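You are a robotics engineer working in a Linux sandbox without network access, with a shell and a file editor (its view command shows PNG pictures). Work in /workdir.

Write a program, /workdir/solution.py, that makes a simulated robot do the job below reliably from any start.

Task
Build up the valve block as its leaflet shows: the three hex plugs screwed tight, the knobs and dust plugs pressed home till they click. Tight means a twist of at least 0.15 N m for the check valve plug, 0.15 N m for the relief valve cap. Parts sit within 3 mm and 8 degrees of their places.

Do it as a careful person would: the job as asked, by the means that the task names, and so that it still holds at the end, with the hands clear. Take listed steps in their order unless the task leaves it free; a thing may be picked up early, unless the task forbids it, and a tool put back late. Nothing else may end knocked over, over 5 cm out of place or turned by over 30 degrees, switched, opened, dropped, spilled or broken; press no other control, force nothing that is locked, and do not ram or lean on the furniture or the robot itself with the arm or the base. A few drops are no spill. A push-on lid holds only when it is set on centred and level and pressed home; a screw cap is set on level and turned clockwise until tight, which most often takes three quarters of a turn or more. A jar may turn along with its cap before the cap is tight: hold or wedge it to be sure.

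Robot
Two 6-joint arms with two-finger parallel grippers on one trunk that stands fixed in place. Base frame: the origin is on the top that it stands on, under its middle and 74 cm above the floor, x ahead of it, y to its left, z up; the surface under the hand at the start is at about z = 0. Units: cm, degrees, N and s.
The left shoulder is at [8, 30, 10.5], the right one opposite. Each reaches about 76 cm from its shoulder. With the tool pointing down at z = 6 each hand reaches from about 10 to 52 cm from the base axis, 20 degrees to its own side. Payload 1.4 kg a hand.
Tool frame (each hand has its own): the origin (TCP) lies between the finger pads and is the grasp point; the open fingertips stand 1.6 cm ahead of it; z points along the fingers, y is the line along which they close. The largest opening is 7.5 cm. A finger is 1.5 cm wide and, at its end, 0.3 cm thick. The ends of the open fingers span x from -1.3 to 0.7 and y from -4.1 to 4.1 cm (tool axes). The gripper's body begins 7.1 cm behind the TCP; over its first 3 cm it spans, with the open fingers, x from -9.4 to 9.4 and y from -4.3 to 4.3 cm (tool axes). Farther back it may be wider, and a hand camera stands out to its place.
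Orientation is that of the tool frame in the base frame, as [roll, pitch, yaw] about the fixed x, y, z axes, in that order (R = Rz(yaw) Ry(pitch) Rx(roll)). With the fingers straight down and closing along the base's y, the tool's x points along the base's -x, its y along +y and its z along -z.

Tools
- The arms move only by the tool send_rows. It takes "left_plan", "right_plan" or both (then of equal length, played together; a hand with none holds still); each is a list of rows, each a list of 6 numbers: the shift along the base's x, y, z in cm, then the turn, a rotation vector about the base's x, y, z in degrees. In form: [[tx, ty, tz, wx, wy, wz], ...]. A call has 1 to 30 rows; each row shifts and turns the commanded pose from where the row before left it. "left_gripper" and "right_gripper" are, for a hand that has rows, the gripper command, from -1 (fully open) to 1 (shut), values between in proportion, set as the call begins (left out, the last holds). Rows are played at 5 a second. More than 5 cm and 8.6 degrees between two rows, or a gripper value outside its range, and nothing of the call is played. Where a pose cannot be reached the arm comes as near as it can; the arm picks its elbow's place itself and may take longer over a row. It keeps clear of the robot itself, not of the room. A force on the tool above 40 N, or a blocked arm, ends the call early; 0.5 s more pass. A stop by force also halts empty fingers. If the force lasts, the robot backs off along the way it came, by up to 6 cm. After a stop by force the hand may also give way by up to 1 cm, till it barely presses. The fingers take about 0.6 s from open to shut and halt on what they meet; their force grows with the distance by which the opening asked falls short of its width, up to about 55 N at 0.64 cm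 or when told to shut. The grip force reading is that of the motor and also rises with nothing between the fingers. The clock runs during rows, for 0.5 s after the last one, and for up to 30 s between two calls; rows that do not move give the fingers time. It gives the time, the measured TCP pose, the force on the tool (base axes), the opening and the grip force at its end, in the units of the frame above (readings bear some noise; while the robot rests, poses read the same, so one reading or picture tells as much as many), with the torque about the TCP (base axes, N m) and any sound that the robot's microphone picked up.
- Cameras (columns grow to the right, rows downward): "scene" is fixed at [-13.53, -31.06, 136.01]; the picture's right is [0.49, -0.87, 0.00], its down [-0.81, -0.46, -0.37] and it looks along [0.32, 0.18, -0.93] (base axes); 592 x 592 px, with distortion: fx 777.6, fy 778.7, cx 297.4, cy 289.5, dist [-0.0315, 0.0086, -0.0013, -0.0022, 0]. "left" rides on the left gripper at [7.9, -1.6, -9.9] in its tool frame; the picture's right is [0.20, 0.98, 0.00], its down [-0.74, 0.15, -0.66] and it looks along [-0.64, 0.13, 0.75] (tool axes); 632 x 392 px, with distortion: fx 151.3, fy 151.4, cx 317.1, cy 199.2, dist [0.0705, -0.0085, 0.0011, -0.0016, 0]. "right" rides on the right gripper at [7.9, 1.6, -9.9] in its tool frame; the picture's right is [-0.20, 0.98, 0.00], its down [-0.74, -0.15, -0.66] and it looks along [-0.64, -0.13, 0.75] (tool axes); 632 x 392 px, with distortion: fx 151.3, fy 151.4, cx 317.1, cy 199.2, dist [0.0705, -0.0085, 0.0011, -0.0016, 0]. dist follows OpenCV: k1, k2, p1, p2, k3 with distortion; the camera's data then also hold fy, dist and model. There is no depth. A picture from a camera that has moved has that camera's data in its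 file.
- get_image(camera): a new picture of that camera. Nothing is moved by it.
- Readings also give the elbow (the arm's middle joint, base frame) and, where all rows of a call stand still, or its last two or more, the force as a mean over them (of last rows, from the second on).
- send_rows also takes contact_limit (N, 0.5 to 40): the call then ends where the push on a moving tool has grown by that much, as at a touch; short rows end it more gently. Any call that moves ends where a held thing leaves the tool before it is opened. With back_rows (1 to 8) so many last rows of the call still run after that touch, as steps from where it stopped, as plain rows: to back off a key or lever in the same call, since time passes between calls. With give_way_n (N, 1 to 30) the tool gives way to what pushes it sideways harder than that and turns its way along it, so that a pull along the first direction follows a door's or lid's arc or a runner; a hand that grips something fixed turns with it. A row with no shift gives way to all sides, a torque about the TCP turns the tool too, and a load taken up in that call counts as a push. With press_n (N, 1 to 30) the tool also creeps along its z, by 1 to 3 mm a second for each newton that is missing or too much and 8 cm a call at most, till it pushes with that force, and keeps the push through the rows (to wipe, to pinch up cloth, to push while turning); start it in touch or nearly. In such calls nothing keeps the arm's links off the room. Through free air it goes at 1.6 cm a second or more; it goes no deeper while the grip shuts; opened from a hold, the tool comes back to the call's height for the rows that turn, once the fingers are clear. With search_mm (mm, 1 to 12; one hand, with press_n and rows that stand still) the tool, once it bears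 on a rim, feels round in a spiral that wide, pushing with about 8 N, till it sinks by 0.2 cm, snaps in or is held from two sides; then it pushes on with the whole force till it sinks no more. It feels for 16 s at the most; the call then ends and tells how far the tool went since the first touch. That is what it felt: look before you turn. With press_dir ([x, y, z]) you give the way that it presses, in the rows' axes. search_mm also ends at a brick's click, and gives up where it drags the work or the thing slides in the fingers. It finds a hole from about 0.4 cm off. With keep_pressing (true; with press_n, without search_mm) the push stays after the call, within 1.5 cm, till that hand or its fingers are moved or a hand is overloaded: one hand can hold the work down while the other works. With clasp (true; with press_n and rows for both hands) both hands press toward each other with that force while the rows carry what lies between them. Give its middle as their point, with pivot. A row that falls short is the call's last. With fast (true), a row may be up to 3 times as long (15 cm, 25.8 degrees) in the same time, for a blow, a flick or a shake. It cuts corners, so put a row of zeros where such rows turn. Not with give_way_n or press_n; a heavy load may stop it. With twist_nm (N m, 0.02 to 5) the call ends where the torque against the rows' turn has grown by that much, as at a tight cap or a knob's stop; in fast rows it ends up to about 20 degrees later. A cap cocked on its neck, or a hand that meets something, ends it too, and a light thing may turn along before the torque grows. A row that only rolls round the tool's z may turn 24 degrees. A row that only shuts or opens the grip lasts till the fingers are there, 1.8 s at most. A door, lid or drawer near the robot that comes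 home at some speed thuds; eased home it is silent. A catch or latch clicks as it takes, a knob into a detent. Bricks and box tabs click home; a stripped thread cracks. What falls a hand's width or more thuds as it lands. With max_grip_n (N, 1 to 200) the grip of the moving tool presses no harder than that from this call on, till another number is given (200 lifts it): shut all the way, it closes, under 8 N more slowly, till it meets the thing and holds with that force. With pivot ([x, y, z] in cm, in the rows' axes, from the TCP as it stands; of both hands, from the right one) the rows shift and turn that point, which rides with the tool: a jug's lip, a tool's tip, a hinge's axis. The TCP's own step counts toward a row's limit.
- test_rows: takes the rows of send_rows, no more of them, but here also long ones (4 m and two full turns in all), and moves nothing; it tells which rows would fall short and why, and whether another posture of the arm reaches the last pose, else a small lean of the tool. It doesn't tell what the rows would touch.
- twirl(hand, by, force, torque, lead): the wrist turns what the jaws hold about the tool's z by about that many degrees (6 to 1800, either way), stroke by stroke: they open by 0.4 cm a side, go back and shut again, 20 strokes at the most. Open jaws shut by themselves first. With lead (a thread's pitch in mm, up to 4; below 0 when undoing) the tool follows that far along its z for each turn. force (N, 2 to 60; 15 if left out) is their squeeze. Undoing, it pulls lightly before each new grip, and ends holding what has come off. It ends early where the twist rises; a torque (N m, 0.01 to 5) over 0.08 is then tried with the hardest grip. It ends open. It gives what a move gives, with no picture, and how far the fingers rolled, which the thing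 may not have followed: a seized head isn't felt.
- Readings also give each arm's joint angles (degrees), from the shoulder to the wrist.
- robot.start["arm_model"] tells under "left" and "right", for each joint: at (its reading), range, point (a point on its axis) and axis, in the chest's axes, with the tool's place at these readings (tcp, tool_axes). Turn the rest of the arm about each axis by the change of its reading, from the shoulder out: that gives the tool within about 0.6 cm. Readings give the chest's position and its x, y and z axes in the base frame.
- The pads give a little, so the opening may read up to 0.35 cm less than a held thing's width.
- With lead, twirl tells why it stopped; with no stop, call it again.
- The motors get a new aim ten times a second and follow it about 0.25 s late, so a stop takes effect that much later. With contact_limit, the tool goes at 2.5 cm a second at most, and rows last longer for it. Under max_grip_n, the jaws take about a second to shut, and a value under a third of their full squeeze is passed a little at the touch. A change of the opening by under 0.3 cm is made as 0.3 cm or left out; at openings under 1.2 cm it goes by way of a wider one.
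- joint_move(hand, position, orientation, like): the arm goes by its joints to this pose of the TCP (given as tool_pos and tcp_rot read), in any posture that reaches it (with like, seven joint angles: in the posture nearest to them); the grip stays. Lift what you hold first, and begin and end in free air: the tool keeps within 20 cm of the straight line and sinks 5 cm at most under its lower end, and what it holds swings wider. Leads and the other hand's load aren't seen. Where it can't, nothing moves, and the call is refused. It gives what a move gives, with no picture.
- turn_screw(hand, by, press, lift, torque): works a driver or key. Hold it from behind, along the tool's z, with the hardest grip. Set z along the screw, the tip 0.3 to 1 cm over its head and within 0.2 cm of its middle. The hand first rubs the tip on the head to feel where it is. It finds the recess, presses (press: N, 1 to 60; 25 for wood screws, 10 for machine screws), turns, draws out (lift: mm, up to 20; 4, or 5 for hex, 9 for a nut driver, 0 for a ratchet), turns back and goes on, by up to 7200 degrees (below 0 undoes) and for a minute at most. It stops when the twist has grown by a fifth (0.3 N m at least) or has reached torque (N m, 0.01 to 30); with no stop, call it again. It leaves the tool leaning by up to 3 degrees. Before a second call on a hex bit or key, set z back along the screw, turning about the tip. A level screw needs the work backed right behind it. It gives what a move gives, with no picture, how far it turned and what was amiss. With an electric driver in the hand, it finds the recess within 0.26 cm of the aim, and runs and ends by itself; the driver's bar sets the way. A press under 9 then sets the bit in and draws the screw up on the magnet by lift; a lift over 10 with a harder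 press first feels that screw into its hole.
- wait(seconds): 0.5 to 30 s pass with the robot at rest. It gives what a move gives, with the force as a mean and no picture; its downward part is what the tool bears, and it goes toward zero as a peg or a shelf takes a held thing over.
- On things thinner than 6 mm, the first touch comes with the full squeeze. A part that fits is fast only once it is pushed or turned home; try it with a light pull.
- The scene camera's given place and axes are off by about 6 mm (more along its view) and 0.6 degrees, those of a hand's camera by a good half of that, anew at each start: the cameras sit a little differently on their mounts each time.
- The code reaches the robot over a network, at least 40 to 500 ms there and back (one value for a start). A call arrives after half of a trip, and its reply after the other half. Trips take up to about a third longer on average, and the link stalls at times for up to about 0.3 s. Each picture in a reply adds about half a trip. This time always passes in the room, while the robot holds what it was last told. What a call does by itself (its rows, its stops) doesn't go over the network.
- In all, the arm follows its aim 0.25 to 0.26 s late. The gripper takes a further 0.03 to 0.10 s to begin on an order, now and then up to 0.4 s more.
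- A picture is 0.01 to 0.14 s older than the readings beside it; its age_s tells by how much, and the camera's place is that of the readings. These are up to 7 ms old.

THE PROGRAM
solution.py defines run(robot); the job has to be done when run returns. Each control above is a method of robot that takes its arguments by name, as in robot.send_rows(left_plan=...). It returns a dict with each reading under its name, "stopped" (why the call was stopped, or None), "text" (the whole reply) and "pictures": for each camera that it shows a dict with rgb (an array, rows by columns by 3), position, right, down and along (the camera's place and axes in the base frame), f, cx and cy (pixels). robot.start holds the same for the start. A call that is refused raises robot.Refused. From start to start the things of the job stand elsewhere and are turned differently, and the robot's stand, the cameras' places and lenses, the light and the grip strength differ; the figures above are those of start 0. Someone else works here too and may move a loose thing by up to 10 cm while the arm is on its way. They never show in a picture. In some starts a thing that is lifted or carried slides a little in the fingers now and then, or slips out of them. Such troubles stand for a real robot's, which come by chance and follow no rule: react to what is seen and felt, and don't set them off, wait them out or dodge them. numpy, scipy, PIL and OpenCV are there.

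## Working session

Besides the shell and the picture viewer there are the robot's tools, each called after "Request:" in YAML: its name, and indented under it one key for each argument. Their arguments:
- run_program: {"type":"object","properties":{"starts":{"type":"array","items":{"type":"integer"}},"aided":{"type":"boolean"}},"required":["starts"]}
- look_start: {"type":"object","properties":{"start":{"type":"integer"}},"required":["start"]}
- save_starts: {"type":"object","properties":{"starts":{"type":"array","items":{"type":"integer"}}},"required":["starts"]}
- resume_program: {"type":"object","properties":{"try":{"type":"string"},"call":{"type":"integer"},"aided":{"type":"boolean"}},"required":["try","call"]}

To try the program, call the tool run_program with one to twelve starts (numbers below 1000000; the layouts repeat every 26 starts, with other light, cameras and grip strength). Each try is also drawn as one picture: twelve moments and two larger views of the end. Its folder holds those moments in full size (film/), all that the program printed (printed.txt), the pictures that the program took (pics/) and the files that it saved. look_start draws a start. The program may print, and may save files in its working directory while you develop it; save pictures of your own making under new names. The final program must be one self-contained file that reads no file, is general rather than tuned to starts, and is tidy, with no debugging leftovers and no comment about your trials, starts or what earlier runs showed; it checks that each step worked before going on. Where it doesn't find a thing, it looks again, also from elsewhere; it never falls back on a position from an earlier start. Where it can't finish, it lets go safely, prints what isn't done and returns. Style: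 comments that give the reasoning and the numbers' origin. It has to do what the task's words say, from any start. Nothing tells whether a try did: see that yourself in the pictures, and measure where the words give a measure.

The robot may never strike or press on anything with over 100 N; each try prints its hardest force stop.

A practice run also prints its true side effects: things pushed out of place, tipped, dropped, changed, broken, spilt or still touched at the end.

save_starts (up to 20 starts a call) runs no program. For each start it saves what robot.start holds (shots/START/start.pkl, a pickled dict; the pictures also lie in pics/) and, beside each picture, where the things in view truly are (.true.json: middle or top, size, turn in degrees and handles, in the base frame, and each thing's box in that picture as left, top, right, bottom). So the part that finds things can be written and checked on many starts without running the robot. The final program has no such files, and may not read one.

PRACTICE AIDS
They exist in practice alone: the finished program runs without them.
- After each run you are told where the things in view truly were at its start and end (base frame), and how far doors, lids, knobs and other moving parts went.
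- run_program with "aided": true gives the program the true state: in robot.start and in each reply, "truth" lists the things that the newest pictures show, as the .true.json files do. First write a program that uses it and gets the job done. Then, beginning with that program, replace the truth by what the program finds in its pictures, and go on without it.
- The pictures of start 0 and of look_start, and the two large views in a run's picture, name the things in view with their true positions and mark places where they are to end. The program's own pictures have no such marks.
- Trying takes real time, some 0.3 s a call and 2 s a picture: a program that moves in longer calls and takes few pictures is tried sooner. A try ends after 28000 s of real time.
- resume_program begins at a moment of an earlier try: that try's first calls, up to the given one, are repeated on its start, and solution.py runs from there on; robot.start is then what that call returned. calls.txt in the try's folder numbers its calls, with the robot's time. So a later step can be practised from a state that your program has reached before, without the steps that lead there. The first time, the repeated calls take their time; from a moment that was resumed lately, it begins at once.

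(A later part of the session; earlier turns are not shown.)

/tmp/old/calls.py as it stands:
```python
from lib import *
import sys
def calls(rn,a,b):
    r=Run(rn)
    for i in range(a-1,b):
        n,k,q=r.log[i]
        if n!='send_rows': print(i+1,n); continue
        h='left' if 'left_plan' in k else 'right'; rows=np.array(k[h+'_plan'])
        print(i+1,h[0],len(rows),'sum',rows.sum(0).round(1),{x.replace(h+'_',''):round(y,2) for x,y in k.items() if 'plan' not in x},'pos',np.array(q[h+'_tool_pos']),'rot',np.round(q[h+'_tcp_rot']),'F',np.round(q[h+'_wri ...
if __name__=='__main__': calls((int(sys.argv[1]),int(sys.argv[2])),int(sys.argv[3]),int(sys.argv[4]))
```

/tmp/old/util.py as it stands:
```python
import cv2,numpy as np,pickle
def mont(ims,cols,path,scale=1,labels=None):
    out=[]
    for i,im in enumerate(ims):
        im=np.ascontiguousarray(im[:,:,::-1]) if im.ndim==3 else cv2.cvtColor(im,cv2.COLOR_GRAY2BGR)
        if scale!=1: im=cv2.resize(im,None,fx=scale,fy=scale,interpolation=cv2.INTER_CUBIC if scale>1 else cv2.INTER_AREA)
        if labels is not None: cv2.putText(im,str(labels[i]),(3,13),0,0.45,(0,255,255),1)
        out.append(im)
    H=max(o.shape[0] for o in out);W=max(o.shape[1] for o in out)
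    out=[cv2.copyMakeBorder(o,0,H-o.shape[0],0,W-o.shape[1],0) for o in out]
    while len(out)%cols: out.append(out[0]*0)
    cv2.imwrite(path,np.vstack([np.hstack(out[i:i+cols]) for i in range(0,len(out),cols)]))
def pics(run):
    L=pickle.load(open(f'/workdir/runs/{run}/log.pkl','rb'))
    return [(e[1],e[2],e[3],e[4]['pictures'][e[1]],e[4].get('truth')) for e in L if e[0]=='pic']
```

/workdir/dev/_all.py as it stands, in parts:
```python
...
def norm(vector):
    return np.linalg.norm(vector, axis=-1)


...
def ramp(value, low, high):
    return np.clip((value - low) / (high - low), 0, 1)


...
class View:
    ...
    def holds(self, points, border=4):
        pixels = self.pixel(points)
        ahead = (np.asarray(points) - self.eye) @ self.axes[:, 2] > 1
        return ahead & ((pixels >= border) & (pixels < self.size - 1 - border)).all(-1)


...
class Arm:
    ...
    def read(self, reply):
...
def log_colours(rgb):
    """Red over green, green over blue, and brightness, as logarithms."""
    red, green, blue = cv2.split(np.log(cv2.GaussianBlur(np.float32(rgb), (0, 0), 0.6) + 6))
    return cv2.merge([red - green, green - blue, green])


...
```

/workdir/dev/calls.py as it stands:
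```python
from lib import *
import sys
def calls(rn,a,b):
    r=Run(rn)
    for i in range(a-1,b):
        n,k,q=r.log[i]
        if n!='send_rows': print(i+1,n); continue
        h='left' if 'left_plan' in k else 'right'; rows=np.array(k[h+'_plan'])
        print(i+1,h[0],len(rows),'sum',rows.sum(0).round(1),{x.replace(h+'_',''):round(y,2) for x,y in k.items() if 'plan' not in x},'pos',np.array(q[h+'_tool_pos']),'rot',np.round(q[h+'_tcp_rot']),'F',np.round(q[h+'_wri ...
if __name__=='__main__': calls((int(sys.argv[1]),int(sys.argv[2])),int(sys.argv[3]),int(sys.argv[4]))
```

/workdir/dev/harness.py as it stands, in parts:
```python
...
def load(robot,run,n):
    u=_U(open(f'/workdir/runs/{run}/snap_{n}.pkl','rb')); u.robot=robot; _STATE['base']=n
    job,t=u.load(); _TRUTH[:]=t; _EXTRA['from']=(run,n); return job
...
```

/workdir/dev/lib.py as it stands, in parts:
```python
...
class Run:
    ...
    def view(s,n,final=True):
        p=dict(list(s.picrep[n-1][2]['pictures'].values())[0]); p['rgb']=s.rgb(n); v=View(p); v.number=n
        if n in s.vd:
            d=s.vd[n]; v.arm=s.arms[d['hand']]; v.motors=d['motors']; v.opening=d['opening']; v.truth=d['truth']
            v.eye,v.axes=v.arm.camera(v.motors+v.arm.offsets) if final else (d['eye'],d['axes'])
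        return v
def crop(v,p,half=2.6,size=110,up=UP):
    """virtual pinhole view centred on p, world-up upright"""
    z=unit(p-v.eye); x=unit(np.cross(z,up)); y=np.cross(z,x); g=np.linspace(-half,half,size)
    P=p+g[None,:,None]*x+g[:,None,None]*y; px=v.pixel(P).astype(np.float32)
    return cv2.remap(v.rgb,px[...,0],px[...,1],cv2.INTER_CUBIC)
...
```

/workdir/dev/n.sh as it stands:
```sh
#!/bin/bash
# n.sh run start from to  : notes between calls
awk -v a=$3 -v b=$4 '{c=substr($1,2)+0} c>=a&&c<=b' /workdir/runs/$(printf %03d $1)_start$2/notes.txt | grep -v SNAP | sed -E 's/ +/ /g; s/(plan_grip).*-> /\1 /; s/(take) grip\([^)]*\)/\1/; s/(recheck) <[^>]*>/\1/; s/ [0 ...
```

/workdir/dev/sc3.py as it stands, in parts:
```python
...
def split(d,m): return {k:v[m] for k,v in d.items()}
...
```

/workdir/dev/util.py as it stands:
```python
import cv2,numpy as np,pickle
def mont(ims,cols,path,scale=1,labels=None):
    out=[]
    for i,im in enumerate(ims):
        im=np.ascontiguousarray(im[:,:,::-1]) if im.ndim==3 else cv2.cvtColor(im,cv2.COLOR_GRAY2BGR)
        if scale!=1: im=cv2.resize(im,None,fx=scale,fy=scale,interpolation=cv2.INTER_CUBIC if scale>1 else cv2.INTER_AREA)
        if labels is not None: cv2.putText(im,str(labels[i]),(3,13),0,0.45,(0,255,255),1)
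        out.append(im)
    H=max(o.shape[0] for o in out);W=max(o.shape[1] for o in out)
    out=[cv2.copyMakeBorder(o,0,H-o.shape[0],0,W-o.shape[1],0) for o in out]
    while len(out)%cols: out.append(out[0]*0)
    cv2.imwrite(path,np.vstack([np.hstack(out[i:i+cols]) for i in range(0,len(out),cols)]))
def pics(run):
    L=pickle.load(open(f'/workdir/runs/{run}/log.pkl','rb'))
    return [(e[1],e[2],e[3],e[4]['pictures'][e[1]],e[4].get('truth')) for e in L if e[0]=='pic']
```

View /workdir/v/a.png

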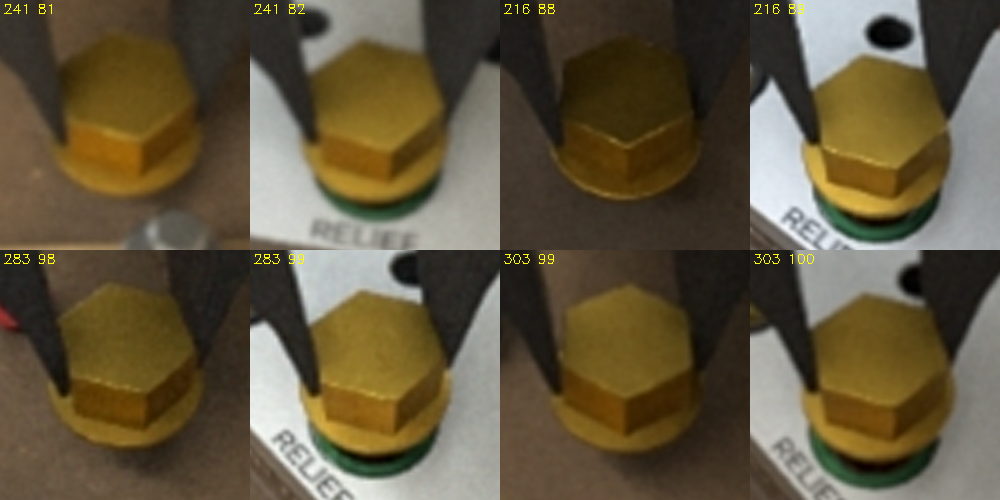

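```bash
cd /workdir/dev && export OMP_NUM_THREADS=1 && W=200 ./n.sh 38 273 725 800 | head -40; cat ../src/50_room.py | head -130
```

```text
[728 p102] touch grip(right tilt 12 op 2.9 direct True askew False risk 1.5 left 0 q [49. 52. 41. 75. 90. -1.]) -> -0.03851209579827697 | 
[730 p103] look <valve spool [39.61 7.69 4.45] t0 g0.9 m0.11> shift [0.53 0.59 0. ] truth-belief [-0.81 -0.99 0.05] tilt 0
[738 p103] !! take Trouble the pose is out of reach
[738 p103] RECOVER
[739 p103] FIT [valve spool +3.3] cpu 81
[742 p104] hover right [valve spool +3.3] -> | pic104 w 1.51 truth-belief(tool) [ 0.58 0.02 -1.3 ] tilt 2 local [-0.04 0.1 -0.06]
[751 p104] height -1.12 [ 28.72 -16.76 5.38] [0.9, 0.3, 1.0] 
[752 p104] lower right [valve spool +3.3] -> None | 
[754 p104] fit [valve spool +3.3] -> None | pic104 truth [-0.72 -0.52 3.6 ] tilt 0
[754 p104] FIT [valve spool -3.3] cpu 81
[756 p105] recheck pic105 -> <valve spool [39.61 7.69 4.45] t0 g1.5 m0.19> | None DOUBT
[759 p106] look_at <valve spool [39.61 7.69 4.45] t0 g1.5 m0.19> pic105 -> pic106 | 
[761 p107] look_at <valve spool [39.61 7.69 4.45] t0 g1.5 m0.19> pic105 pic106 -> pic107 | 
[761 p107] recheck pic105 pic106 pic107 -> <valve spool [39.61 7.69 4.45] t0 g1.5 m0.19> | None DOUBT
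[761 p107] examine <valve spool [39.61 7.69 4.45] t0 g1.5 m0.19> pic105 -> None | 
[764 p108] recheck pic108 -> <valve spool [39.61 7.69 4.45] t0 g1.5 m0.19> | None DOUBT
[773 p108] touch grip(right tilt 24 op 2.9 direct True askew False risk 0.0 left 0 q [49. 36. 69. 51. 90. -1.]) -> -0.06216977500778054 | 
[775 p109] look <valve spool [39.46 7.49 4.45] t0 g-2.1 m-0.26> shift [-0.11 -0.16 0. ] None
[784 p109] !! take Trouble the fingers shut to 0.0 cm, which is no valve spool
[784 p109] RECOVER
[786 p109] FIT [valve spool -3.3] cpu 86
[788 p110] recheck pic110 -> <valve spool [39.56 7.65 4.45] t0 g1.5 m0.19> | None DOUBT
[792 p111] look_at <valve spool [39.56 7.65 4.45] t0 g1.5 m0.19> pic110 -> pic111 | 
[794 p112] look_at <valve spool [39.56 7.65 4.45] t0 g1.5 m0.19> pic110 pic111 -> pic112 | 
[794 p112] recheck pic110 pic111 pic112 -> <valve spool [39.56 7.65 4.45] t0 g1.5 m0.19> | None DOUBT
[794 p112] examine <valve spool [39.56 7.65 4.45] t0 g1.5 m0.19> pic110 -> None | 
[798 p113] recheck pic113 -> <valve spool [39.56 7.65 4.45] t0 g1.5 m0.19> | None DOUBT
# ---------------------------------------------------------------------------------------------
# What the hands must keep clear of, and ways round it
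# ---------------------------------------------------------------------------------------------

TRAY_TOP = 1.8
TRAY_HALF = np.array([11.0, 9.0, TRAY_TOP])
KIT_HALF = np.array([12.1, 11.6, TRAY_TOP])  # the tray of another kit, which stands to the left
FOOT_HALF = np.array([2.2, BLOCK_HALF[1] + 2.3, 0.8])  # the block's two feet
BOLTS = [[0, y, 0.9 - TOP] for y in (12.9, -12.9)]  # the heads in the middle of those


def length(first, second):
    """Roughly how many cm the hand sweeps between two postures."""
    return norm((first - second) * [0.6, 0.6, 0.5, 0.3, 0.3, 0.15])


def box_distance(points, centre, axes, half):
    beyond = np.abs((points - centre) @ axes) - half
    return norm(np.maximum(beyond, 0)) + np.minimum(beyond.max(-1), 0)


def rod_distance(points, centre, axis, radius, half):
    along = (points - centre) @ axis
    aside = norm(points - centre - along[..., None] * axis) - radius
    along = np.abs(along) - half
    return (np.hypot(np.maximum(aside, 0), np.maximum(along, 0))
            + np.minimum(np.maximum(aside, along), 0))


def meets_box(eye, rays, reach, centre, axes, half):
    """Which rays from the eye enter a box within that reach."""
    rays, eye = rays @ axes, (eye - centre) @ axes
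    ends = np.stack([-half - eye, half - eye], -2) / np.where(rays == 0, 1e-9, rays)[..., None, :]
    enter, leave = ends.min(-2).max(-1), ends.max(-2).min(-1)
    return (enter < leave) & (leave > 0) & (enter < reach)


class Room:
    """The bench with all that stands on it, as boxes and rods."""

    def __init__(self, arms):
        self.arms = arms
        self.block = None
        self.trays = []  # (centre, axes, half sizes)
        self.kit, self.pegs = [], []
        self.parts, self.fitted = [], []  # the loose parts, and those built in
        self.surveyed = False
        # Until the leaflet is found, it is taken to be as near as it could stand.
        self.leaflets = [self.board(43.0, 0.0, 0.0, 120.0)]
        self.random = np.random.default_rng(0)

    @staticmethod
    def board(x, y, heading, half_width):
        """A leaflet by the middle of its foot. It leans back by 18 degrees on a stand 20 cm deep."""
        axes = turn([0, 0, heading]) @ turn([0, 18, 0])
        half = np.array([10.5, half_width, 20.0])
        return np.array([x, y, 0]) + axes @ [half[0], 0, half[2] - 4], axes, half

    def body(self):
        """The block and its feet."""
        middle, axes = self.block.origin * [1, 1, 0], self.block.axes
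        return [(middle, axes, np.r_[BLOCK_HALF, TOP]), (middle, axes, FOOT_HALF)]

    def bolts(self):
        heads = self.block.point(BOLTS) if self.block is not None else ()
        return [(head, UP, 0.75, 0.7) for head in heads]

    def boxes(self):
        boxes = self.trays + self.kit + self.leaflets
        if not self.surveyed:  # nothing on the bench is taller than a spool in its tray
            boxes = boxes + [(np.zeros(3), np.eye(3), np.array([99, 199, 8.3]))]
        if self.block is not None:
            middle = self.block.origin
            boxes = boxes + self.body() + [
                (middle + [0, -69, 0], np.eye(3), np.array([99, 20, 99])),  # the bench's end wall
                (middle + [66, 0, 0], np.eye(3), np.array([20, 199, 99])),  # its back wall
                (middle + [-58, -60, 0], np.eye(3), np.array([20, 20, 99]))]  # its corner behind
        return boxes

    def level(self, point):
        """The height of what a part at that place (any stack) stands on."""
        flat = np.asarray(point) * [1, 1, 0]
        return np.max([np.zeros(flat.shape[:-1])] + [
            half[2] * (box_distance(flat, centre, axes, half) < 0)
            for centre, axes, half in self.boxes() if half[2] < 8], axis=0)

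    def bears(self, part):
        """Whether a part can lie there: within the error of its place, not sunk nor afloat."""
        balls = part.balls()
        gaps = [box_distance(balls[:, :3], *box) for box in self.boxes() if box[2][2] < 8]
        sunk = np.max(balls[:, 3] - (gaps + [rod_distance(balls[:, :3], *bolt)
                                             for bolt in self.bolts()]))
        return sunk < 0.55 and self.level(part.centre + 0.6 * circle(6)).max() > part.foot - 0.1

    def unclear(self, view, points, level, grey=False):
        """Where a view cannot tell about parts that stand on that level.

        That is where something is in front, and for grey parts also where grey things are behind.
        """
        way = points - view.eye
        reach, rays = norm(way), unit(way)
        if grey:
            reach = np.maximum(reach, (level - view.eye[2]) / np.minimum(rays[..., 2], -1e-3) + 0.3)
        unclear = lookup(view.hidden, view.pixel(points)) > 0
        plates = [(arm.base, np.eye(3), np.array([3.9, 10.3, 0.5])) for arm in self.arms]
        for box in self.boxes() + plates:
            if box[2][2] > level + 0.1 and not (grey and any(box is tray for tray in self.trays)):
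                unclear |= meets_box(view.eye, rays, reach, box[0], box[1], box[2] + 0.15 * grey)
        for tray in self.trays if grey and level < 1 else ():
            unclear |= meets_box(view.eye, rays, norm(way), *tray)
        for centre, radius in zip(*view.bulk):
            along = rays @ (centre - view.eye)
            unclear |= ((norm(centre - view.eye) ** 2 - along ** 2 < radius ** 2)
                        & (along > 0) & (along < reach + radius * grey))
        return unclear

    def behind_block(self, eye, points, margin):
        """Whether the block, grown by a margin, hides points from an eye (any stacks)."""
        middle, axes, half = self.body()[0]
        return meets_box(eye, unit(points - eye), norm(points - eye), middle, axes, half + margin)

    def tall(self):
        """The built-in parts that stand out of the block."""
        return [part for part in self.fitted if part.at(part.kind.length)[2] > TOP + 0.3]

    def rods(self, skip=()):
        rods = [(np.zeros(3), UP, 5.0, 4.5), (np.array([-1.0, 0, 0]), UP, 3.0, 60.0)]  # the mast
        rods += [(arm.base, UP, 5.0, 13.5) for arm in self.arms] + self.bolts()
        rods += [peg for peg in self.pegs  # an O-ring may have fallen back onto its peg
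                 if not any(part.perched and norm(part.centre - peg[0]) < 1.5 for part in skip)]
```

```bash
cd /workdir/dev && sed -n 1,130p ../src/30_block.py
```

```text
# ---------------------------------------------------------------------------------------------
# The block, and the calibration of the hands against it
# ---------------------------------------------------------------------------------------------

# The block's frame: origin in the middle of its top, y along its length toward the red port.
# All sizes were measured in the hand cameras' pictures.
TOP = 6.5
BLOCK_HALF = np.array([5.19, 11.79])
CHECK_BORES = [np.array([-2.4, y, 0.0]) for y in (6.6, -6.6)]
RELIEF_BORE = np.array([-2.4, 0.0, 0.0])
SPOOL_BORES = [np.array([2.7, y, 0.0]) for y in (3.3, -3.3)]
PORTS = {"red": np.array([2.7, 9.5, 0.0]), "blue": np.array([2.7, -9.5, 0.0])}
SEAT = 0.52  # depth of the O-ring seats round the three valve bores
# Weights of red, green and blue. Metal and the fingers stand out from the brown bench by hue.
CHANNELS = dict(light=np.ones(3) / 3, dark=-np.ones(3) / 3, red=[1, -1, 0], blue=[-1, 0, 1],
                metal=[-7 / 6, 1 / 3, 11 / 6], finger=[-5 / 6, -1 / 3, 1 / 6], wood=[1, 1, -1.5])


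def channel(view, name):
    """The picture as one number a pixel, which is high on what the name says."""
    if name not in view.cache:
        view.cache[name] = view.rgb @ np.float32(CHANNELS[name])
    return view.cache[name]


class Outline:
    """Points on a thing's edges, with each edge's direction, its outside and its channel."""

    def __init__(self):
        self.points, self.along, self.outward = (np.zeros((0, 3)) for _ in range(3))
        self.channels = np.zeros(0, str)

    def add(self, points, along, outward, name):
        self.points = np.vstack([self.points, points])
        self.along = np.vstack([self.along, np.broadcast_to(along, points.shape)])
        self.outward = np.vstack([self.outward, np.broadcast_to(outward, points.shape)])
        self.channels = np.r_[self.channels, [name] * len(points)]

    def posed(self, origin, axes):
        other = copy.copy(self)
        other.points = origin + self.points @ axes.T
        other.along, other.outward = self.along @ axes.T, self.outward @ axes.T
        return other

    def search(self, view, reach):
        """For each point the edge within reach (px) across it: its pixel, normal and contrast."""
        pixels = view.pixel(self.points)
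        along = view.pixel(self.points + 0.02 * self.along) - pixels
        normal = unit(np.c_[along[:, 1], -along[:, 0]])
        outward = view.pixel(self.points + 0.05 * self.outward) - pixels
        normal *= np.sign((outward * normal).sum(1))[:, None]
        steps = np.arange(-reach - 1, reach + 1.01, 0.25)
        track = pixels[:, None] + normal[:, None] * steps[:, None]
        profile = np.zeros(track.shape[:2])
        for name in set(self.channels):
            profile[self.channels == name] = sample(channel(view, name),
                                                    track[self.channels == name])
        fall, steps = profile[:, :-6] - profile[:, 6:], steps[3:-3]
        contrast = fall / (sample(channel(view, "light"), track)[:, 3:-3] + 15)
        best = (contrast * np.exp(-0.5 * (steps / reach) ** 2)).argmax(1)
        each = np.arange(len(best))
        for _ in range(4):  # climb to the slope's own peak
            best = np.clip(best, 1, len(steps) - 2)
            best = best + np.sign(fall[each, best + 1] - fall[each, best - 1]).astype(int) * (
                np.maximum(fall[each, best + 1], fall[each, best - 1]) > fall[each, best])
        best = np.clip(best, 1, len(steps) - 2)
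        before, peak, after = (fall[each, best + i] for i in (-1, 0, 1))
        fine = np.clip(0.5 * (before - after) / np.minimum(before - 2 * peak + after, -1e-6), -1, 1)
        return pixels + normal * (steps[best] + 0.25 * fine)[:, None], normal, contrast[each, best]


def block_outline():
    outline, ring = Outline(), circle(24)
    tangent = np.cross(UP, ring)
    for name, port in PORTS.items():
        outline.add(port + 1.55 * ring, tangent, ring, name)
        outline.add(port + 1.03 * ring, tangent, -ring, name)
    for bore in SPOOL_BORES:
        outline.add(bore - 0.1 * UP + 0.83 * ring, tangent, ring, "dark")
    for bore, radius in zip(CHECK_BORES + [RELIEF_BORE], (1.05, 1.05, 1.25)):
        outline.add(bore - SEAT * UP + radius * ring, tangent, ring, "dark")
    for across, count in ((0, 40), (1, 20)):
        normal, along = np.eye(3)[across], np.eye(3)[1 - across]
        run = np.linspace(-1, 1, count)[:, None] * (BLOCK_HALF[1 - across] - 0.5) * along
        for sign in (-1, 1):
            outline.add(run + sign * BLOCK_HALF[across] * normal, along, sign * normal, "metal")
    outline.points[:, 2] -= 0.1 + 0.013 * outline.points[:, 0]  # where the edges' middles show
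    return outline


def finger_outline(opening):
    """The fingers' edges as the hand's own camera sees them, in the tool frame."""
    def front_edge(z, sign):
        return np.c_[FRONT + 0.028 * (TIP - z), sign * (opening / 2 + finger_at(z)[1]), z]

    def back_edge(z, sign):
        flare = np.interp(-z, [-0.5, 1.0, 2.5], [-0.035, 0.02, 0.11])
        return np.c_[finger_at(z)[0], sign * (opening / 2 + flare), z]

    outline = Outline()
    for sign in (-1, 1):
        z = np.linspace(1.3, -4.2, 24)
        outline.add(front_edge(z, sign), (front_edge(z + 0.02, sign) - front_edge(z, sign)) * 50,
                    [0, sign, 0], "finger")
        outline.add(np.tile([0.61, sign * (opening / 2 + 0.1), 1.57], (3, 1)), [0, 1, 0], UP,
                    "finger")
        if opening > 4.5:  # only then does the camera look at both inner faces
            z = np.linspace(1.3, -2.4, 14)
            outline.add(back_edge(z, sign), (back_edge(z + 0.02, sign) - back_edge(z, sign)) * 50,
                        [0, -sign, 0], "finger")
    return outline


def fill_hull(mask, pixels):
    hull = cv2.convexHull(np.clip(pixels, -2000, 2000).astype(np.float32))
    cv2.fillConvexPoly(mask, np.round(hull * 16).astype(np.int32), 1, shift=4)


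def hand_mask(arm, opening, grow=2):
    """The pixels of a hand camera that its own hand covers."""
    local = arm.in_tool(arm.lens)
    mask = np.zeros(local.rgb.shape[:2], np.uint8)
    for sign in (-1, 1):
        levels = [[[x, sign * (opening / 2 + y), z] for x in (FRONT + 0.028 * (TIP - z), back)
                   for y in (0, thick)] for z, back, thick in FINGER]
        for upper, lower in zip(levels, levels[1:]):
            fill_hull(mask, local.pixel(upper + lower))
    fill_hull(mask, local.pixel([[x, y, z] for x in (1.0, -9.4) for y in (-6.2, 6.2)
                                 for z in (-5.4, -9.0, -13.0)]))
    return cv2.dilate(mask, np.ones((2 * grow + 1,) * 2, np.uint8)) if grow else mask
```

```bash
cd /workdir/dev && export OMP_NUM_THREADS=1 && python calls.py 38 273 728 754; python - <<'E'
from lib import *
r=Run((38,273))
ims=[];lab=[]
for n in (102,103):
    v=r.view(n,False); ims.append(crop(v,np.array([39,7,4.4]),6,330)); lab.append(n)
v=r.view(104,False); ims.append(crop(v,np.array([28.7,-16.7,10]),6,330)); lab.append(104)
k=0
for n in sorted(r.vd):
    if n>104:
        v=r.view(n,False); p=np.array([27.8,-20.1,7.2])
        if v.holds(p,20) and norm(v.eye-p)<22 and k<6: ims.append(crop(v,p,7,330)); lab.append(n); k+=1
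mont(ims,3,'../v/a.png',1,lab)
E
```

```text
728 r 5 sum [ 1.7  3.4  1.5 -1.4  0.4 -0.4] {'gripper': 0.24} pos [37.85  7.71 10.24] rot [ 179.   16. -135.] F [-3. -4. -3.] w 2.9  
729 r 4 sum [ 0.   0.  -0.5  0.9 -0.7 -0. ] {'gripper': 0.24} pos [37.78  7.64  8.58] rot [ 179.   14. -136.] F [3. 4. 1.] w 2.9  
730 get_image
731 r 5 sum [ 0.9  1.1 -1.9  1.2  0.8 -0.1] {} pos [38.89  8.85  8.19] rot [ 179.   17. -136.] F [-2. -2. -0.] w 2.9  
732 r 4 sum [-0.6 -1.1  0.6 -2.   0.4  1.1] {} pos [38.3   8.07  7.14] rot [ 179.   14. -136.] F [4. 4. 1.] w 2.9  
733 r 4 sum [ 0.6  0.9  0.9  2.5 -1.7 -1.2] {} pos [38.52  8.3   7.73] rot [ 179.   15. -136.] F [ 0.  1. -0.] w 2.9  
734 r 4 sum [-0.2 -0.  -1.1 -0.8  1.3  0.9] {} pos [38.55  8.5   7.96] rot [ 179.   16. -136.] F [-2. -3. -2.] w 2.9  
735 r 4 sum [-0.2 -0.5 -1.1 -1.9  1.1 -1.1] {} pos [38.4   8.34  7.42] rot [ 179.   15. -136.] F [1. 2. 2.] w 2.9  
736 r 4 sum [ 0.5  0.5  2.3  2.7 -2.7  1.2] {} pos [38.77  8.65  8.27] rot [ 179.   17. -136.] F [2. 2. 0.] w 2.9  
737 r 4 sum [-0.4 -0.4 -0.9 -1.3  1.5 -1. ] {} pos [38.4   8.28  7.41] rot [ 179.   15. -136.] F [ 1.  0. -1.] w 2.9  
738 r 7 sum [0. 0. 0. 0. 0. 0.] {'gripper': 1.0, 'max_grip_n': 30} pos [38.18  8.04  6.79] rot [ 179.   14. -136.] F [ 3.  2. -1.] w 1.51  
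739 r 4 sum [-0.3 -0.5  0.1 -2.4  1.7  0.6] {} pos [40.06 10.19 10.35] rot [ 178.   22. -136.] F [-3. -4.  1.] w 1.51  
740 r 18 sum [-10.8 -24.8   6.9   5.5   3.5 -18.9] {} pos [ 27.55 -16.65  15.  ] rot [ 179.   14. -156.] F [2. 2. 0.] w 1.51  
741 r 5 sum [ 0.6  0.2 -0.7 -0.2 -1.8 -1.1] {} pos [ 27.72 -16.58  14.31] rot [ 179.   15. -156.] F [ 2.  1. -0.] w 1.51  
742 get_image
743 r 3 sum [ 0.1  0.1 -0.8  0.6  1.1  1.1] {} pos [ 27.94 -16.69  13.78] rot [ 179.   15. -156.] F [1. 2. 0.] w 1.51  
744 r 4 sum [-0.2  0.3 -0.4 -0.3 -0.2 -0.5] {} pos [ 27.87 -16.56  13.54] rot [ 179.   15. -156.] F [1. 0. 0.] w 1.51  
745 r 4 sum [ 0.3  0.2  0.4  1.  -0.5  0.6] {} pos [ 27.89 -16.56  13.55] rot [ 179.   15. -156.] F [-0.  0.  0.] w 1.51  
746 r 4 sum [ 0.   0.   0.   0.1 -0.1  0. ] {} pos [ 27.89 -16.55  13.54] rot [ 179.   15. -156.] F [-2.  0. -1.] w 1.51  
747 r 4 sum [ 0.   0.1  0.   0.2 -0.   0. ] {} pos [ 27.88 -16.51  13.55] rot [ 179.   15. -156.] F [-1. -1. -1.] w 1.51  
748 r 4 sum [ 0.   0.1 -0.   0.1 -0.   0. ] {} pos [ 28.05 -16.36  13.57] rot [ 179.   15. -156.] F [-0. -1. -0.] w 1.51  
749 r 4 sum [-0.5 -0.9 -0.1 -2.5  0.9 -0.5] {} pos [ 27.8  -16.66  13.52] rot [ 179.   14. -156.] F [-1.  1. -2.] w 1.51  
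750 r 4 sum [ 0.6  0.4  0.1  0.8 -1.5  0.1] {} pos [ 27.94 -16.59  13.56] rot [ 179.   15. -156.] F [ 0. -0. -0.] w 1.51  
751 r 7 sum [-0.5  0.1 -1.6  0.1 -0.  -0.6] {} pos [ 27.88 -16.46  12.11] rot [ 179.   15. -156.] F [1. 0. 1.] w 1.51  
752 r 7 sum [ 0.  -0.1 -2.7  0.2  2.   0.9] {} pos [ 27.79 -16.64  11.82] rot [ 179.   16. -156.] F [-1. -1. 19.] w 1.51  
753 r 4 sum [0. 0. 0. 0. 0. 0.] {'gripper': 0.41} pos [ 27.75 -16.65   9.58] rot [ 179.   14. -156.] F [1. 0. 2.] w 2.21  
754 r 8 sum [-0.1 -0.1  4.4 -0.5  0.1 -0. ] {'max_grip_n': 200} pos [ 27.65 -16.67  13.39] rot [ 179.   14. -156.] F [-1. -2. -1.] w 2.21  
```

View /workdir/v/a.png

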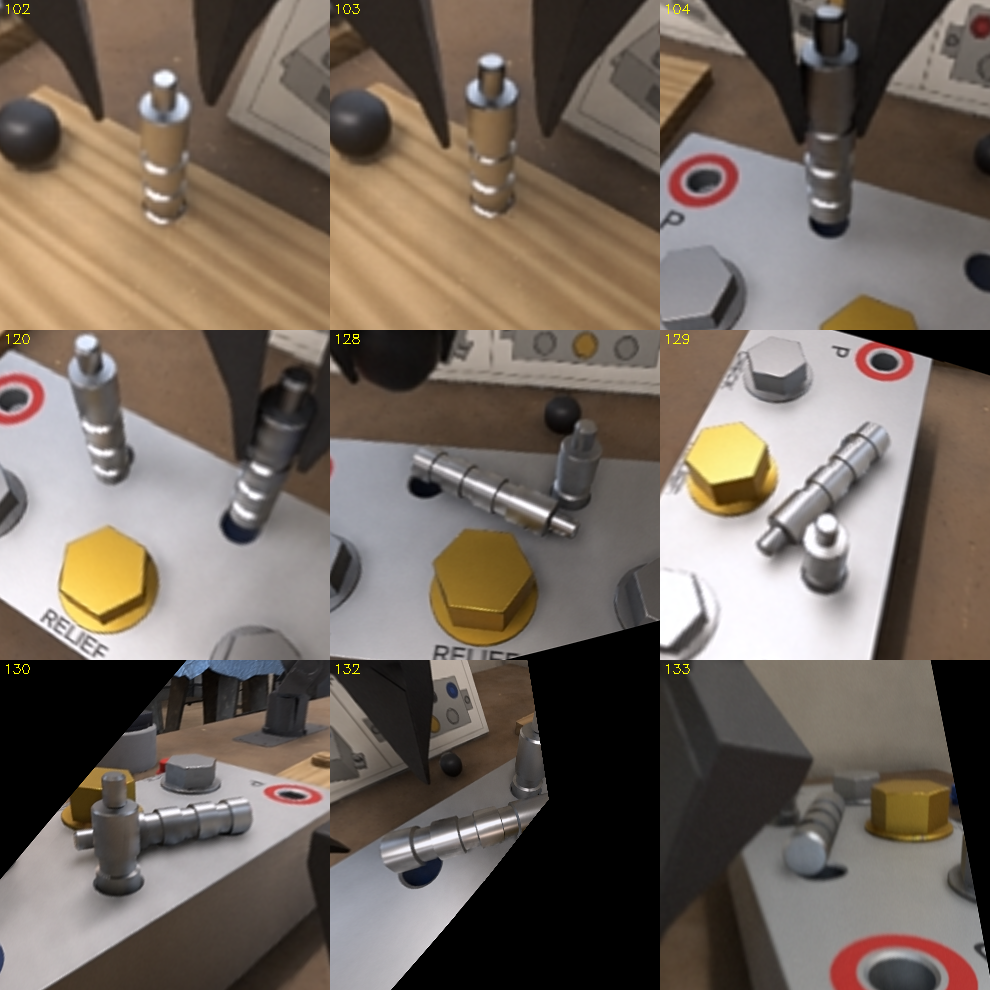

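```bash
cd /workdir/dev && export OMP_NUM_THREADS=1 && grep -l "take <valve spool.*t90" ../runs/0[23]*/notes.txt; python - <<'E'
from lib import *
import re
rows=[];sp=[]
for d in sorted(glob.glob('/workdir/runs/03[5-8]_start*')):
    if not os.path.exists(d+'/log.pkl'): continue
    P=pickle.load(open(d+'/log.pkl','rb')); log=P['log']; L=open(d+'/notes.txt').read().splitlines()
    for i,l in enumerate(L):
        m=re.match(r'\[\s*(\d+) p.*?\]\s+take grip\((\w+) tilt (\d+).*?q \[(.*?)\]\) <(.*?) \[',l)
        if m:
            c=int(m[1]); h=m[2]
            j=next(j for j in range(c-1,c-9,-1) if log[j][0]=='send_rows' and log[j][1].get(h+'_gripper')==1.0)
            prev=next(log[k][2] for k in range(j-1,0,-1) if h+'_tool_pos' in log[k][2])
            dz=np.array(log[j][2][h+'_tool_pos'])-prev[h+'_tool_pos']
            q=np.array(m[4].split(),float)
            rows.append((q[2],*dz,m[5],os.path.basename(d),c))
        m=re.match(r'\[\s*(\d+) p.*?\]\s+lower (\w+) \[valve spool',l)
        if m:
            c=int(m[1]); h=m[2]; a,b=log[c-2][2],log[c-1][2]
            sp.append((round(b[h+'_tool_pos'][2]-a[h+'_tool_pos'][2],2),b[h+'_wrist_force'][2],L[i-1].split('height')[1].split()[0][:5] if 'height' in L[i-1] else None))
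A=np.array([r[:4] for r in rows])
for lo,hi in ((0,45),(45,55),(55,65),(65,80),(80,110),(110,180)):
    s=A[(A[:,0]>=lo)&(A[:,0]<hi)]
    if len(s): print(lo,hi,len(s),'mean',s[:,1:].mean(0),'sd',s[:,1:].std(0),'min z',s[:,3].min(),'max',s[:,3].max())
for r in rows:
    if abs(r[3])>0.2: print(np.round(r[:4],2),r[4:])
print(sp)
E
```

```text
0 45 2 mean [-0.04  0.02  0.1 ] sd [0.02 0.06 0.11] min z -0.010000000000000231 max 0.20999999999999996
45 55 20 mean [-0.01 -0.02 -0.02] sd [0.08 0.1  0.12] min z -0.20000000000000018 max 0.3000000000000007
55 65 31 mean [-0.01  0.01 -0.01] sd [0.07 0.06 0.08] min z -0.18999999999999995 max 0.21999999999999975
65 80 71 mean [-0.01  0.   -0.  ] sd [0.07 0.05 0.06] min z -0.18999999999999995 max 0.23000000000000043
80 110 304 mean [-0.   -0.   -0.01] sd [0.05 0.04 0.05] min z -0.28000000000000025 max 0.20999999999999996
110 180 431 mean [ 0.01 -0.01  0.01] sd [0.06 0.06 0.07] min z -0.25 max 0.3500000000000001
[139.    -0.21   0.12  -0.25] ('return spring', '035_start250', 736)
[137.     0.28   0.49   0.35] ('check valve plug', '036_start208', 604)
[62.    0.06  0.03  0.21] ('valve spool', '036_start212', 747)
[119.    -0.02  -0.03  -0.21] ('spool knob', '036_start216', 1134)
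[144.     0.09   0.15   0.2 ] ('check valve o-ring', '036_start222', 334)
[50.    0.02  0.06  0.3 ] ('check spring', '036_start247', 202)
[46.   -0.05  0.03 -0.2 ] ('spool knob', '037_start268', 860)
[90.   -0.05  0.   -0.28] ('steel ball', '037_start279', 128)
[141.    -0.08   0.05   0.21] ('check valve o-ring', '037_start279', 274)
[106.    -0.07  -0.08   0.21] ('return spring', '037_start279', 701)
[151.     0.14  -0.21   0.23] ('check valve o-ring', '037_start284', 355)
[45.    0.27 -0.34  0.22] ('relief poppet', '038_start27', 84)
[70.    0.13 -0.02  0.23] ('check spring', '038_start273', 241)
[62.   -0.05 -0.09  0.22] ('relief valve cap', '038_start274', 425)
[39.   -0.06 -0.03  0.21] ('relief spring', '038_start276', 188)
[133.     0.01  -0.18   0.25] ('check valve o-ring', '038_start286', 305)
[(-2.03, 0.2, '-1.37'), (-2.15, -0.3, '-1.48'), (-1.92, -0.1, '-1.33'), (-1.9, 0.0, '-1.24'), (-2.04, 0.6, '-1.26'), (-2.24, 0.6, '-1.2'), (-1.92, 0.3, '-1.34'), (-1.88, 0.6, '-1.18'), (-1.96, 0.1, '-1.33'), (-1.95, 0.3, '-1.28'), (-2.09, 1.1, '-1.21'), (-1.91, 0.6, '-1.1'), (-1.89, 1.1, '-1.43'), (-2.27, 1.4, '-1.04'), (-1.74, -0.4, '-1.12'), (-1.73, 0.4, '-1.31'), (-1.93, -0.2, '-1.27'), (-2.22, 1.4, '-1.18'), (-1.9, -0.1, '-1.19'), (-2.17, -0.1, '-1.17'), (-2.04, 0.2, '-1.16'), (-1.78, -0.2, '-1.28'), (-1.92, -0.1, '-1.44'), (-2.16, -0.5, '-1.02'), (-2.01, 0.2, '-1.29'), (-2.19, 0.9, '-1.12'), (-2.14, 0.6, '-1.35'), (-2.02, 1.0, '-1.28'), (-1.96, -0.2, '-1.28'), (-2.12, 0.3, '-1.12'), (-1.94, -0.1, '-1.37'), (-1.94, 0.8, '-1.24'), (-2.05, 0.5, '-1.58'), (-1.96, 0.5, '-1.26'), (-1.91, 0.7, '-1.22'), (-2.41, -0.1, '-1.11'), (-1.15, 0.9, '-1.89'), (-2.13, 0.2, '-1.15'), (-2.02, 0.3, '-1.62'), (-2.18, 0.2, '-1.25'), (-1.91, 0.2, '-1.19'), (-2.2, 1.4, '-1.05'), (-1.97, 0.9, '-1.42'),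 (-1.93, 0.0, '-1.42'), (-2.18, 0.4, '-1.07'), (-2.07, 0.8, '-1.14'), (-2.11, 0.1, '-1.2'), (-1.86, 0.5, '-1.25'), (-1.1, 3.8, '-1.39'), (-2.05, 0.2, '-1.16'), (-2.08, 0.9, '-1.25'), (-2.03, -0.8, '-1.27'), (-2.08, 0.2, '-1.16'), (-2.02, 0.3, '-1.13'), (-0.29, 18.8, '-1.12'), (-2.23, 0.2, '-1.16'), (-1.97, 0.3, '-1.12'), (-1.92, 0.5, '-1.26'), (-2.0, 0.6, '-1.2'), (-2.22, -0.1, '-1.14'), (-1.97, 0.2, '-1.48'), (-2.2, 1.0, '-1.19'), (-2.03, 0.0, '-1.23'), (-1.75, -0.1, '-1.38'), (-2.09, -0.3, '-1.24'), (-2.06, 0.7, '-1.23'), (-1.83, 0.9, '-1.22'), (-1.83, 0.7, '-1.28'), (-2.09, 0.4, '-1.46'), (-2.36, -0.4, '-1.18')]
```

```bash
cd /workdir/dev && grep -h "look <valve spool" ../runs/03[5-8]_*/notes.txt | sed -E 's/.*t0 //' | tr -s ' ' | awk '{print}' | paste - - | cut -c1-170
```

```text
g1.7 m0.22> shift [0.05 0. 0. ] truth-belief [-0.11 0.09 0.05] tilt 0	g0.5 m0.07> shift [ 0.05 -0.11 0. ] truth-belief [ 0.1 -0.16 0.05] tilt 0
g1.1 m0.15> shift [0. 0.11 0. ] truth-belief [ 0.06 -0.22 0.05] tilt 0	g1.8 m0.23> shift [ 0. -0.11 0. ] truth-belief [-0.05 0.05 0.05] tilt 0
g1.9 m0.26> shift [0. 0.16 0. ] truth-belief [ 0.2 -0.15 0.05] tilt 0	g2.0 m0.24> shift [0.05 0.05 0. ] truth-belief [ 0.03 -0.04 0.05] tilt 0
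g1.9 m0.25> shift [ 0. -0.16 0. ] truth-belief [0.16 0.04 0.05] tilt 0	g2.0 m0.27> shift [-0.11 0.05 0. ] truth-belief [ 0.18 -0.01 0.05] tilt 0
g1.8 m0.24> shift [ 0. -0.11 0. ] truth-belief [0.06 0.07 0.05] tilt 0	g1.5 m0.19> shift [ 0.11 -0.21 0. ] truth-belief [-0.01 0.01 0.05] tilt 0
g2.2 m0.27> shift [0.11 0.05 0. ] truth-belief [ 0.17 -0.11 0.05] tilt 0	g2.7 m0.34> shift [0.11 0. 0. ] truth-belief [-0.03 -0.12 0.05] tilt 0
g1.5 m0.20> shift [-0.05 0. 0. ] truth-belief [ 0.04 -0.07 0.05] tilt 0	g1.6 m0.19> shift [0.27 0.05 0. ] truth-belief [-0.25 -0.07 0.05] tilt 0
g1.2 m0.15> shift [ 0.16 -0.05 0. ] truth-belief [0.07 0.13 0.05] tilt 0	g1.7 m0.22> shift [0.05 0. 0. ] truth-belief [ 0.15 -0.22 0.05] tilt 0
g1.8 m0.23> shift [-0.11 0.16 0. ] truth-belief [0.13 0.01 0.05] tilt 0	g1.4 m0.19> shift [-0.05 -0.05 0. ] truth-belief [0.19 0.06 0.05] tilt 0
g1.3 m0.17> shift [ 0. -0.32 0. ] truth-belief [0.15 0.31 0.05] tilt 0	g2.0 m0.27> shift [-0.11 0.05 0. ] truth-belief [0.26 0.03 0.05] tilt 0
g1.9 m0.26> shift [-0.11 0. 0. ] truth-belief [-0.07 -0.06 0.05] tilt 0	g1.2 m0.16> shift [-0.05 -0.16 0. ] truth-belief [ 0.21 -0.04 0.05] tilt 0
g1.2 m0.15> shift [ 0.05 -0.21 0. ] truth-belief [0.1 0.03 0.05] tilt 0	g1.8 m0.24> shift [-0.05 0. 0. ] truth-belief [0.14 0.03 0.05] tilt 0
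g0.5 m0.08> shift [0.16 0.05 0. ] truth-belief [-0.21 -0.03 0.05] tilt 0	g1.8 m0.24> shift [ 0. -0.05 0. ] truth-belief [ 0.02 -0.11 0.05] tilt 0
g1.6 m0.20> shift [ 0.11 -0.16 0. ] truth-belief [0.06 0.07 0.05] tilt 0	g1.6 m0.21> shift [ 0. -0.05 0. ] truth-belief [-0.06 -0.09 0.05] tilt 0
g2.0 m0.27> shift [0. 0. 0.] truth-belief [ 0.06 -0.04 0.05] tilt 0	g1.8 m0.23> shift [0.05 0. 0. ] truth-belief [ 0.05 -0.01 0.05] tilt 0
g1.6 m0.19> shift [ 0.21 -0.11 0. ] truth-belief [-0.21 0.09 0.05] tilt 0	g1.8 m0.24> shift [-0.05 0.05 0. ] truth-belief [ 0.08 -0.13 0.05] tilt 0
g0.8 m0.12> shift [ 0.05 -0.05 0. ] truth-belief [-0.06 -0.13 0.05] tilt 0	g1.5 m0.22> shift [0. 0.05 0. ] truth-belief [ 0.25 -0.21 0.05] tilt 0
g1.3 m0.16> shift [ 0.16 -0.05 0. ] truth-belief [-0.08 -0.02 0.05] tilt 0	g1.5 m0.20> shift [0.05 0.05 0. ] truth-belief [ 0.03 -0.13 0.05] tilt 0
g1.4 m0.19> shift [ 0.11 -0.05 0. ] truth-belief [ 0.04 -0.01 0.05] tilt 0	g1.9 m0.25> shift [-0.05 -0.05 0. ] truth-belief [0.15 0. 0.05] tilt 0
g0.5 m0.08> shift [ 0.16 -0.05 0. ] truth-belief [-0.21 0.02 0.05] tilt 0	g1.7 m0.23> shift [ 0. -0.16 0. ] truth-belief [ 0.07 -0.14 0.05] tilt 0
g1.8 m0.24> shift [ 0. -0.05 0. ] truth-belief [ 0.3 -0.09 0.05] tilt 0	g1.6 m0.19> shift [0. 0. 0.] truth-belief [ 0.04 -0.16 0.05] tilt 0
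g0.8 m0.10> shift [0.11 0. 0. ] truth-belief [-0.03 -0.14 0.05] tilt 0	g1.6 m0.21> shift [0. 0.11 0. ] truth-belief [ 0.06 -0.15 0.05] tilt 0
g1.0 m0.17> shift [0.11 0.05 0. ] truth-belief [-0.09 -0.11 0.05] tilt 0	g1.6 m0.21> shift [0.05 0.05 0. ] truth-belief [ 0.03 -0.2 0.05] tilt 0
g0.2 m0.03> shift [-0.11 -0.11 0. ] truth-belief [-0.09 -0.04 0.05] tilt 0	g1.9 m0.25> shift [0. 0.05 0. ] truth-belief [ 0.08 -0.02 0.05] tilt 0
g1.8 m0.24> shift [-0.05 -0.16 0. ] truth-belief [0.24 0.12 0.05] tilt 0	g2.1 m0.28> shift [ 0. -0.11 0. ] truth-belief [0.03 0.02 0.05] tilt 0
g1.6 m0.21> shift [-0.05 -0.05 0. ] truth-belief [0.19 0.06 0.05] tilt 0	g1.8 m0.24> shift [-0.11 0.05 0. ] truth-belief [ 0.18 -0.02 0.05] tilt 0
g1.9 m0.23> shift [ 0.16 -0.16 0. ] truth-belief [-0.25 0.11 0.05] tilt 0	g1.8 m0.24> shift [-0.05 -0.05 0. ] truth-belief [ 0.31 -0.11 0.05] tilt 0
g1.4 m0.19> shift [ 0.05 -0.05 0. ] truth-belief [-0.07 0.09 0.05] tilt 0	g1.0 m0.12> shift [ 0. -0.11 0. ] truth-belief [ 0.14 -0.09 0.05] tilt 0
g0.9 m0.11> shift [0.53 0.59 0. ] truth-belief [-0.81 -0.99 0.05] tilt 0	g-2.1 m-0.26> shift [-0.11 -0.16 0. ] None
g-1.0 m-0.17> shift [-0.64 -0.48 0. ] None	g1.5 m0.20> shift [-0.11 0. 0. ] truth-belief [-0.05 -0.25 0.05] tilt 0
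g1.9 m0.26> shift [0. 0. 0.] truth-belief [ 0.04 -0. 0.05] tilt 0	g1.8 m0.22> shift [ 0.05 -0.05 0. ] truth-belief [ 0.03 -0.02 0.05] tilt 0
g1.3 m0.18> shift [0. 0. 0.] truth-belief [0.19 0.16 0.05] tilt 0	g1.8 m0.24> shift [-0.05 0. 0. ] truth-belief [ 0.34 -0.09 0.05] tilt 0
g1.4 m0.18> shift [0.05 0. 0. ] truth-belief [0.15 0.11 0.05] tilt 0	g1.8 m0.24> shift [0. 0. 0.] truth-belief [0.05 0.02 0.05] tilt 0
g1.8 m0.25> shift [ 0. -0.05 0. ] truth-belief [0.17 0.05 0.05] tilt 0	g1.9 m0.24> shift [ 0.05 -0.05 0. ] truth-belief [-0.13 -0.14 0.05] tilt 0
g1.7 m0.22> shift [0. 0.05 0. ] truth-belief [ 0.2 -0.22 0.05] tilt 0	g2.4 m0.29> shift [0.05 0.05 0. ] truth-belief [ 0.03 -0.06 0.05] tilt 0
g2.1 m0.28> shift [-0.05 0.05 0. ] truth-belief [0.12 0.02 0.05] tilt 0	g1.9 m0.24> shift [ 0.11 -0.05 0. ] truth-belief [0.04 0.07 0.05] tilt 0
g1.9 m0.25> shift [0.05 0.11 0. ] truth-belief [ 0.11 -0.14 0.05] tilt 0	g1.6 m0.22> shift [ 0. -0.16 0. ] truth-belief [0.07 0.14 0.05] tilt 0
g2.0 m0.26> shift [-0.11 -0.05 0. ] truth-belief [ 0.11 -0.03 0.05] tilt 0	
```

```bash
cd /workdir/dev && export OMP_NUM_THREADS=1 && python - <<'E'
from lib import *
import re
n=0
for d in sorted(glob.glob('/workdir/runs/0[23]*_start*')):
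    if not os.path.exists(d+'/log.pkl') or int(os.path.basename(d)[:3])<28: continue
    L=open(d+'/notes.txt').read().splitlines(); n+=1
    P=None
    for i,l in enumerate(L):
        m=re.match(r'\[\s*(\d+) p.*?\]\s+!! (\w+) Dropped the (.*) has left',l)
        if m:
            P=P or pickle.load(open(d+'/log.pkl','rb')); log=P['log']; off=0
            if 'from' in P['extra']: off=P['extra']['from'][1]
            c=int(m[1])-off
            try:
                k,q=log[c-1][1:]; h='left' if 'left_plan' in k else 'right'
                o=P['extra'].get('block',[0,0])
                prev=next(log[k][2] for k in range(c-2,0,-1) if h+'_tool_pos' in log[k][2])
                print(os.path.basename(d),m[1],m[2],m[3],'from',np.round(prev[h+'_tool_pos']),'at',np.round(q[h+'_tool_pos']),'block y',round(o[1]),(q['stopped'] or '')[:30])
            except Exception as e: print(os.path.basename(d),l,e)
print(n)
E
```

```text
031_start131 283 take relief valve o-ring from [ 33. -28.   4.] at [ 33. -28.   7.] block y 5 stopped in row 4 (right hand):
031_start138 283 take relief valve o-ring from [ 32. -43.   4.] at [ 32. -43.   7.] block y -10 stopped in row 4 (right hand):
032_start164 77 travel relief poppet from [22. 16.  7.] at [23.  8.  9.] block y -10 stopped in row 5 (left hand): 
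032_start166 77 take relief poppet from [14.  3.  3.] at [14.  3.  5.] block y -10 stopped in row 7 (left hand): 
033_start186 73 travel relief poppet from [18. -5.  5.] at [ 27. -19.  11.] block y -30 stopped in row 8 (right hand):
033_start186 101 travel relief poppet from [29. -9.  7.] at [21. -0.  7.] block y -30 stopped in row 10 (left hand):
033_start194 499 take check valve plug from [16. 12.  3.] at [16. 12.  6.] block y -10 stopped in row 7 (left hand): 
035_start235 834 take valve spool from [ 38. -20.   7.] at [ 38. -20.   9.] block y 5 stopped in row 7 (right hand):
035_start251 120 take relief poppet from [22.  2.  9.] at [22.  2. 11.] block y 0 stopped in row 3 (right hand):
036_start247 290 take check valve o-ring from [20. 12.  5.] at [20. 12.  6.] block y -20 stopped in row 4 (left hand): 
036_start247 308 take check valve o-ring from [22. 14.  4.] at [22. 14.  7.] block y -20 stopped in row 5 (left hand): 
036_start247 390 travel check valve o-ring from [ 24. -52.   6.] at [ 27. -49.   7.] block y -20 stopped in row 3 (right hand):
038_start27 759 take return spring from [49. 28.  3.] at [48. 28.  5.] block y 5 stopped in row 7 (left hand): 
038_start276 165 travel relief spring from [49. 27.  5.] at [46. 26. 23.] block y 0 stopped in row 9 (left hand): 
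038_start286 653 take check valve plug from [ 33. -38.   3.] at [ 33. -38.   4.] block y 0 stopped in row 3 (right hand):
038_start286 898 take valve spool from [40. 26.  7.] at [40. 26.  9.] block y 0 stopped in row 7 (left hand): 
038_start303 531 take check valve plug from [28. 33.  5.] at [28. 33.  8.] block y 0 stopped in row 7 (left hand): 
038_start303 551 take check valve plug from [26. 29.  4.] at [25. 29.  7.] block y 0 stopped in row 7 (left hand): 
97
```

```bash
cd /workdir/dev && export OMP_NUM_THREADS=1 && python - <<'E'
from lib import *
ims=[];lab=[]
for rn,p,ns in (((38,273),[27.8,-20.1,7.2],(120,128,129,130)),((38,278),[25.6,3.7,7.8],(83,90))):
    r=Run(rn)
    for n in ns:
        v=r.view(n,False); light=log_colours(v.rgb)[...,2]
        cl=cv2.morphologyEx(light,cv2.MORPH_CLOSE,cv2.getStructuringElement(cv2.MORPH_ELLIPSE,(35,35)))
        dim=ramp(cl-light,0.15,0.5)
        ims.append(crop(v,np.array(p),9,330)); lab.append(n)
        w=copy.copy(v); w.rgb=np.uint8(np.dstack([dim]*3)*255); ims.append(crop(w,np.array(p),9,330)); lab.append('')
mont(ims,4,'../v/a.png',1,lab)
E
```

```text
(no output)
```

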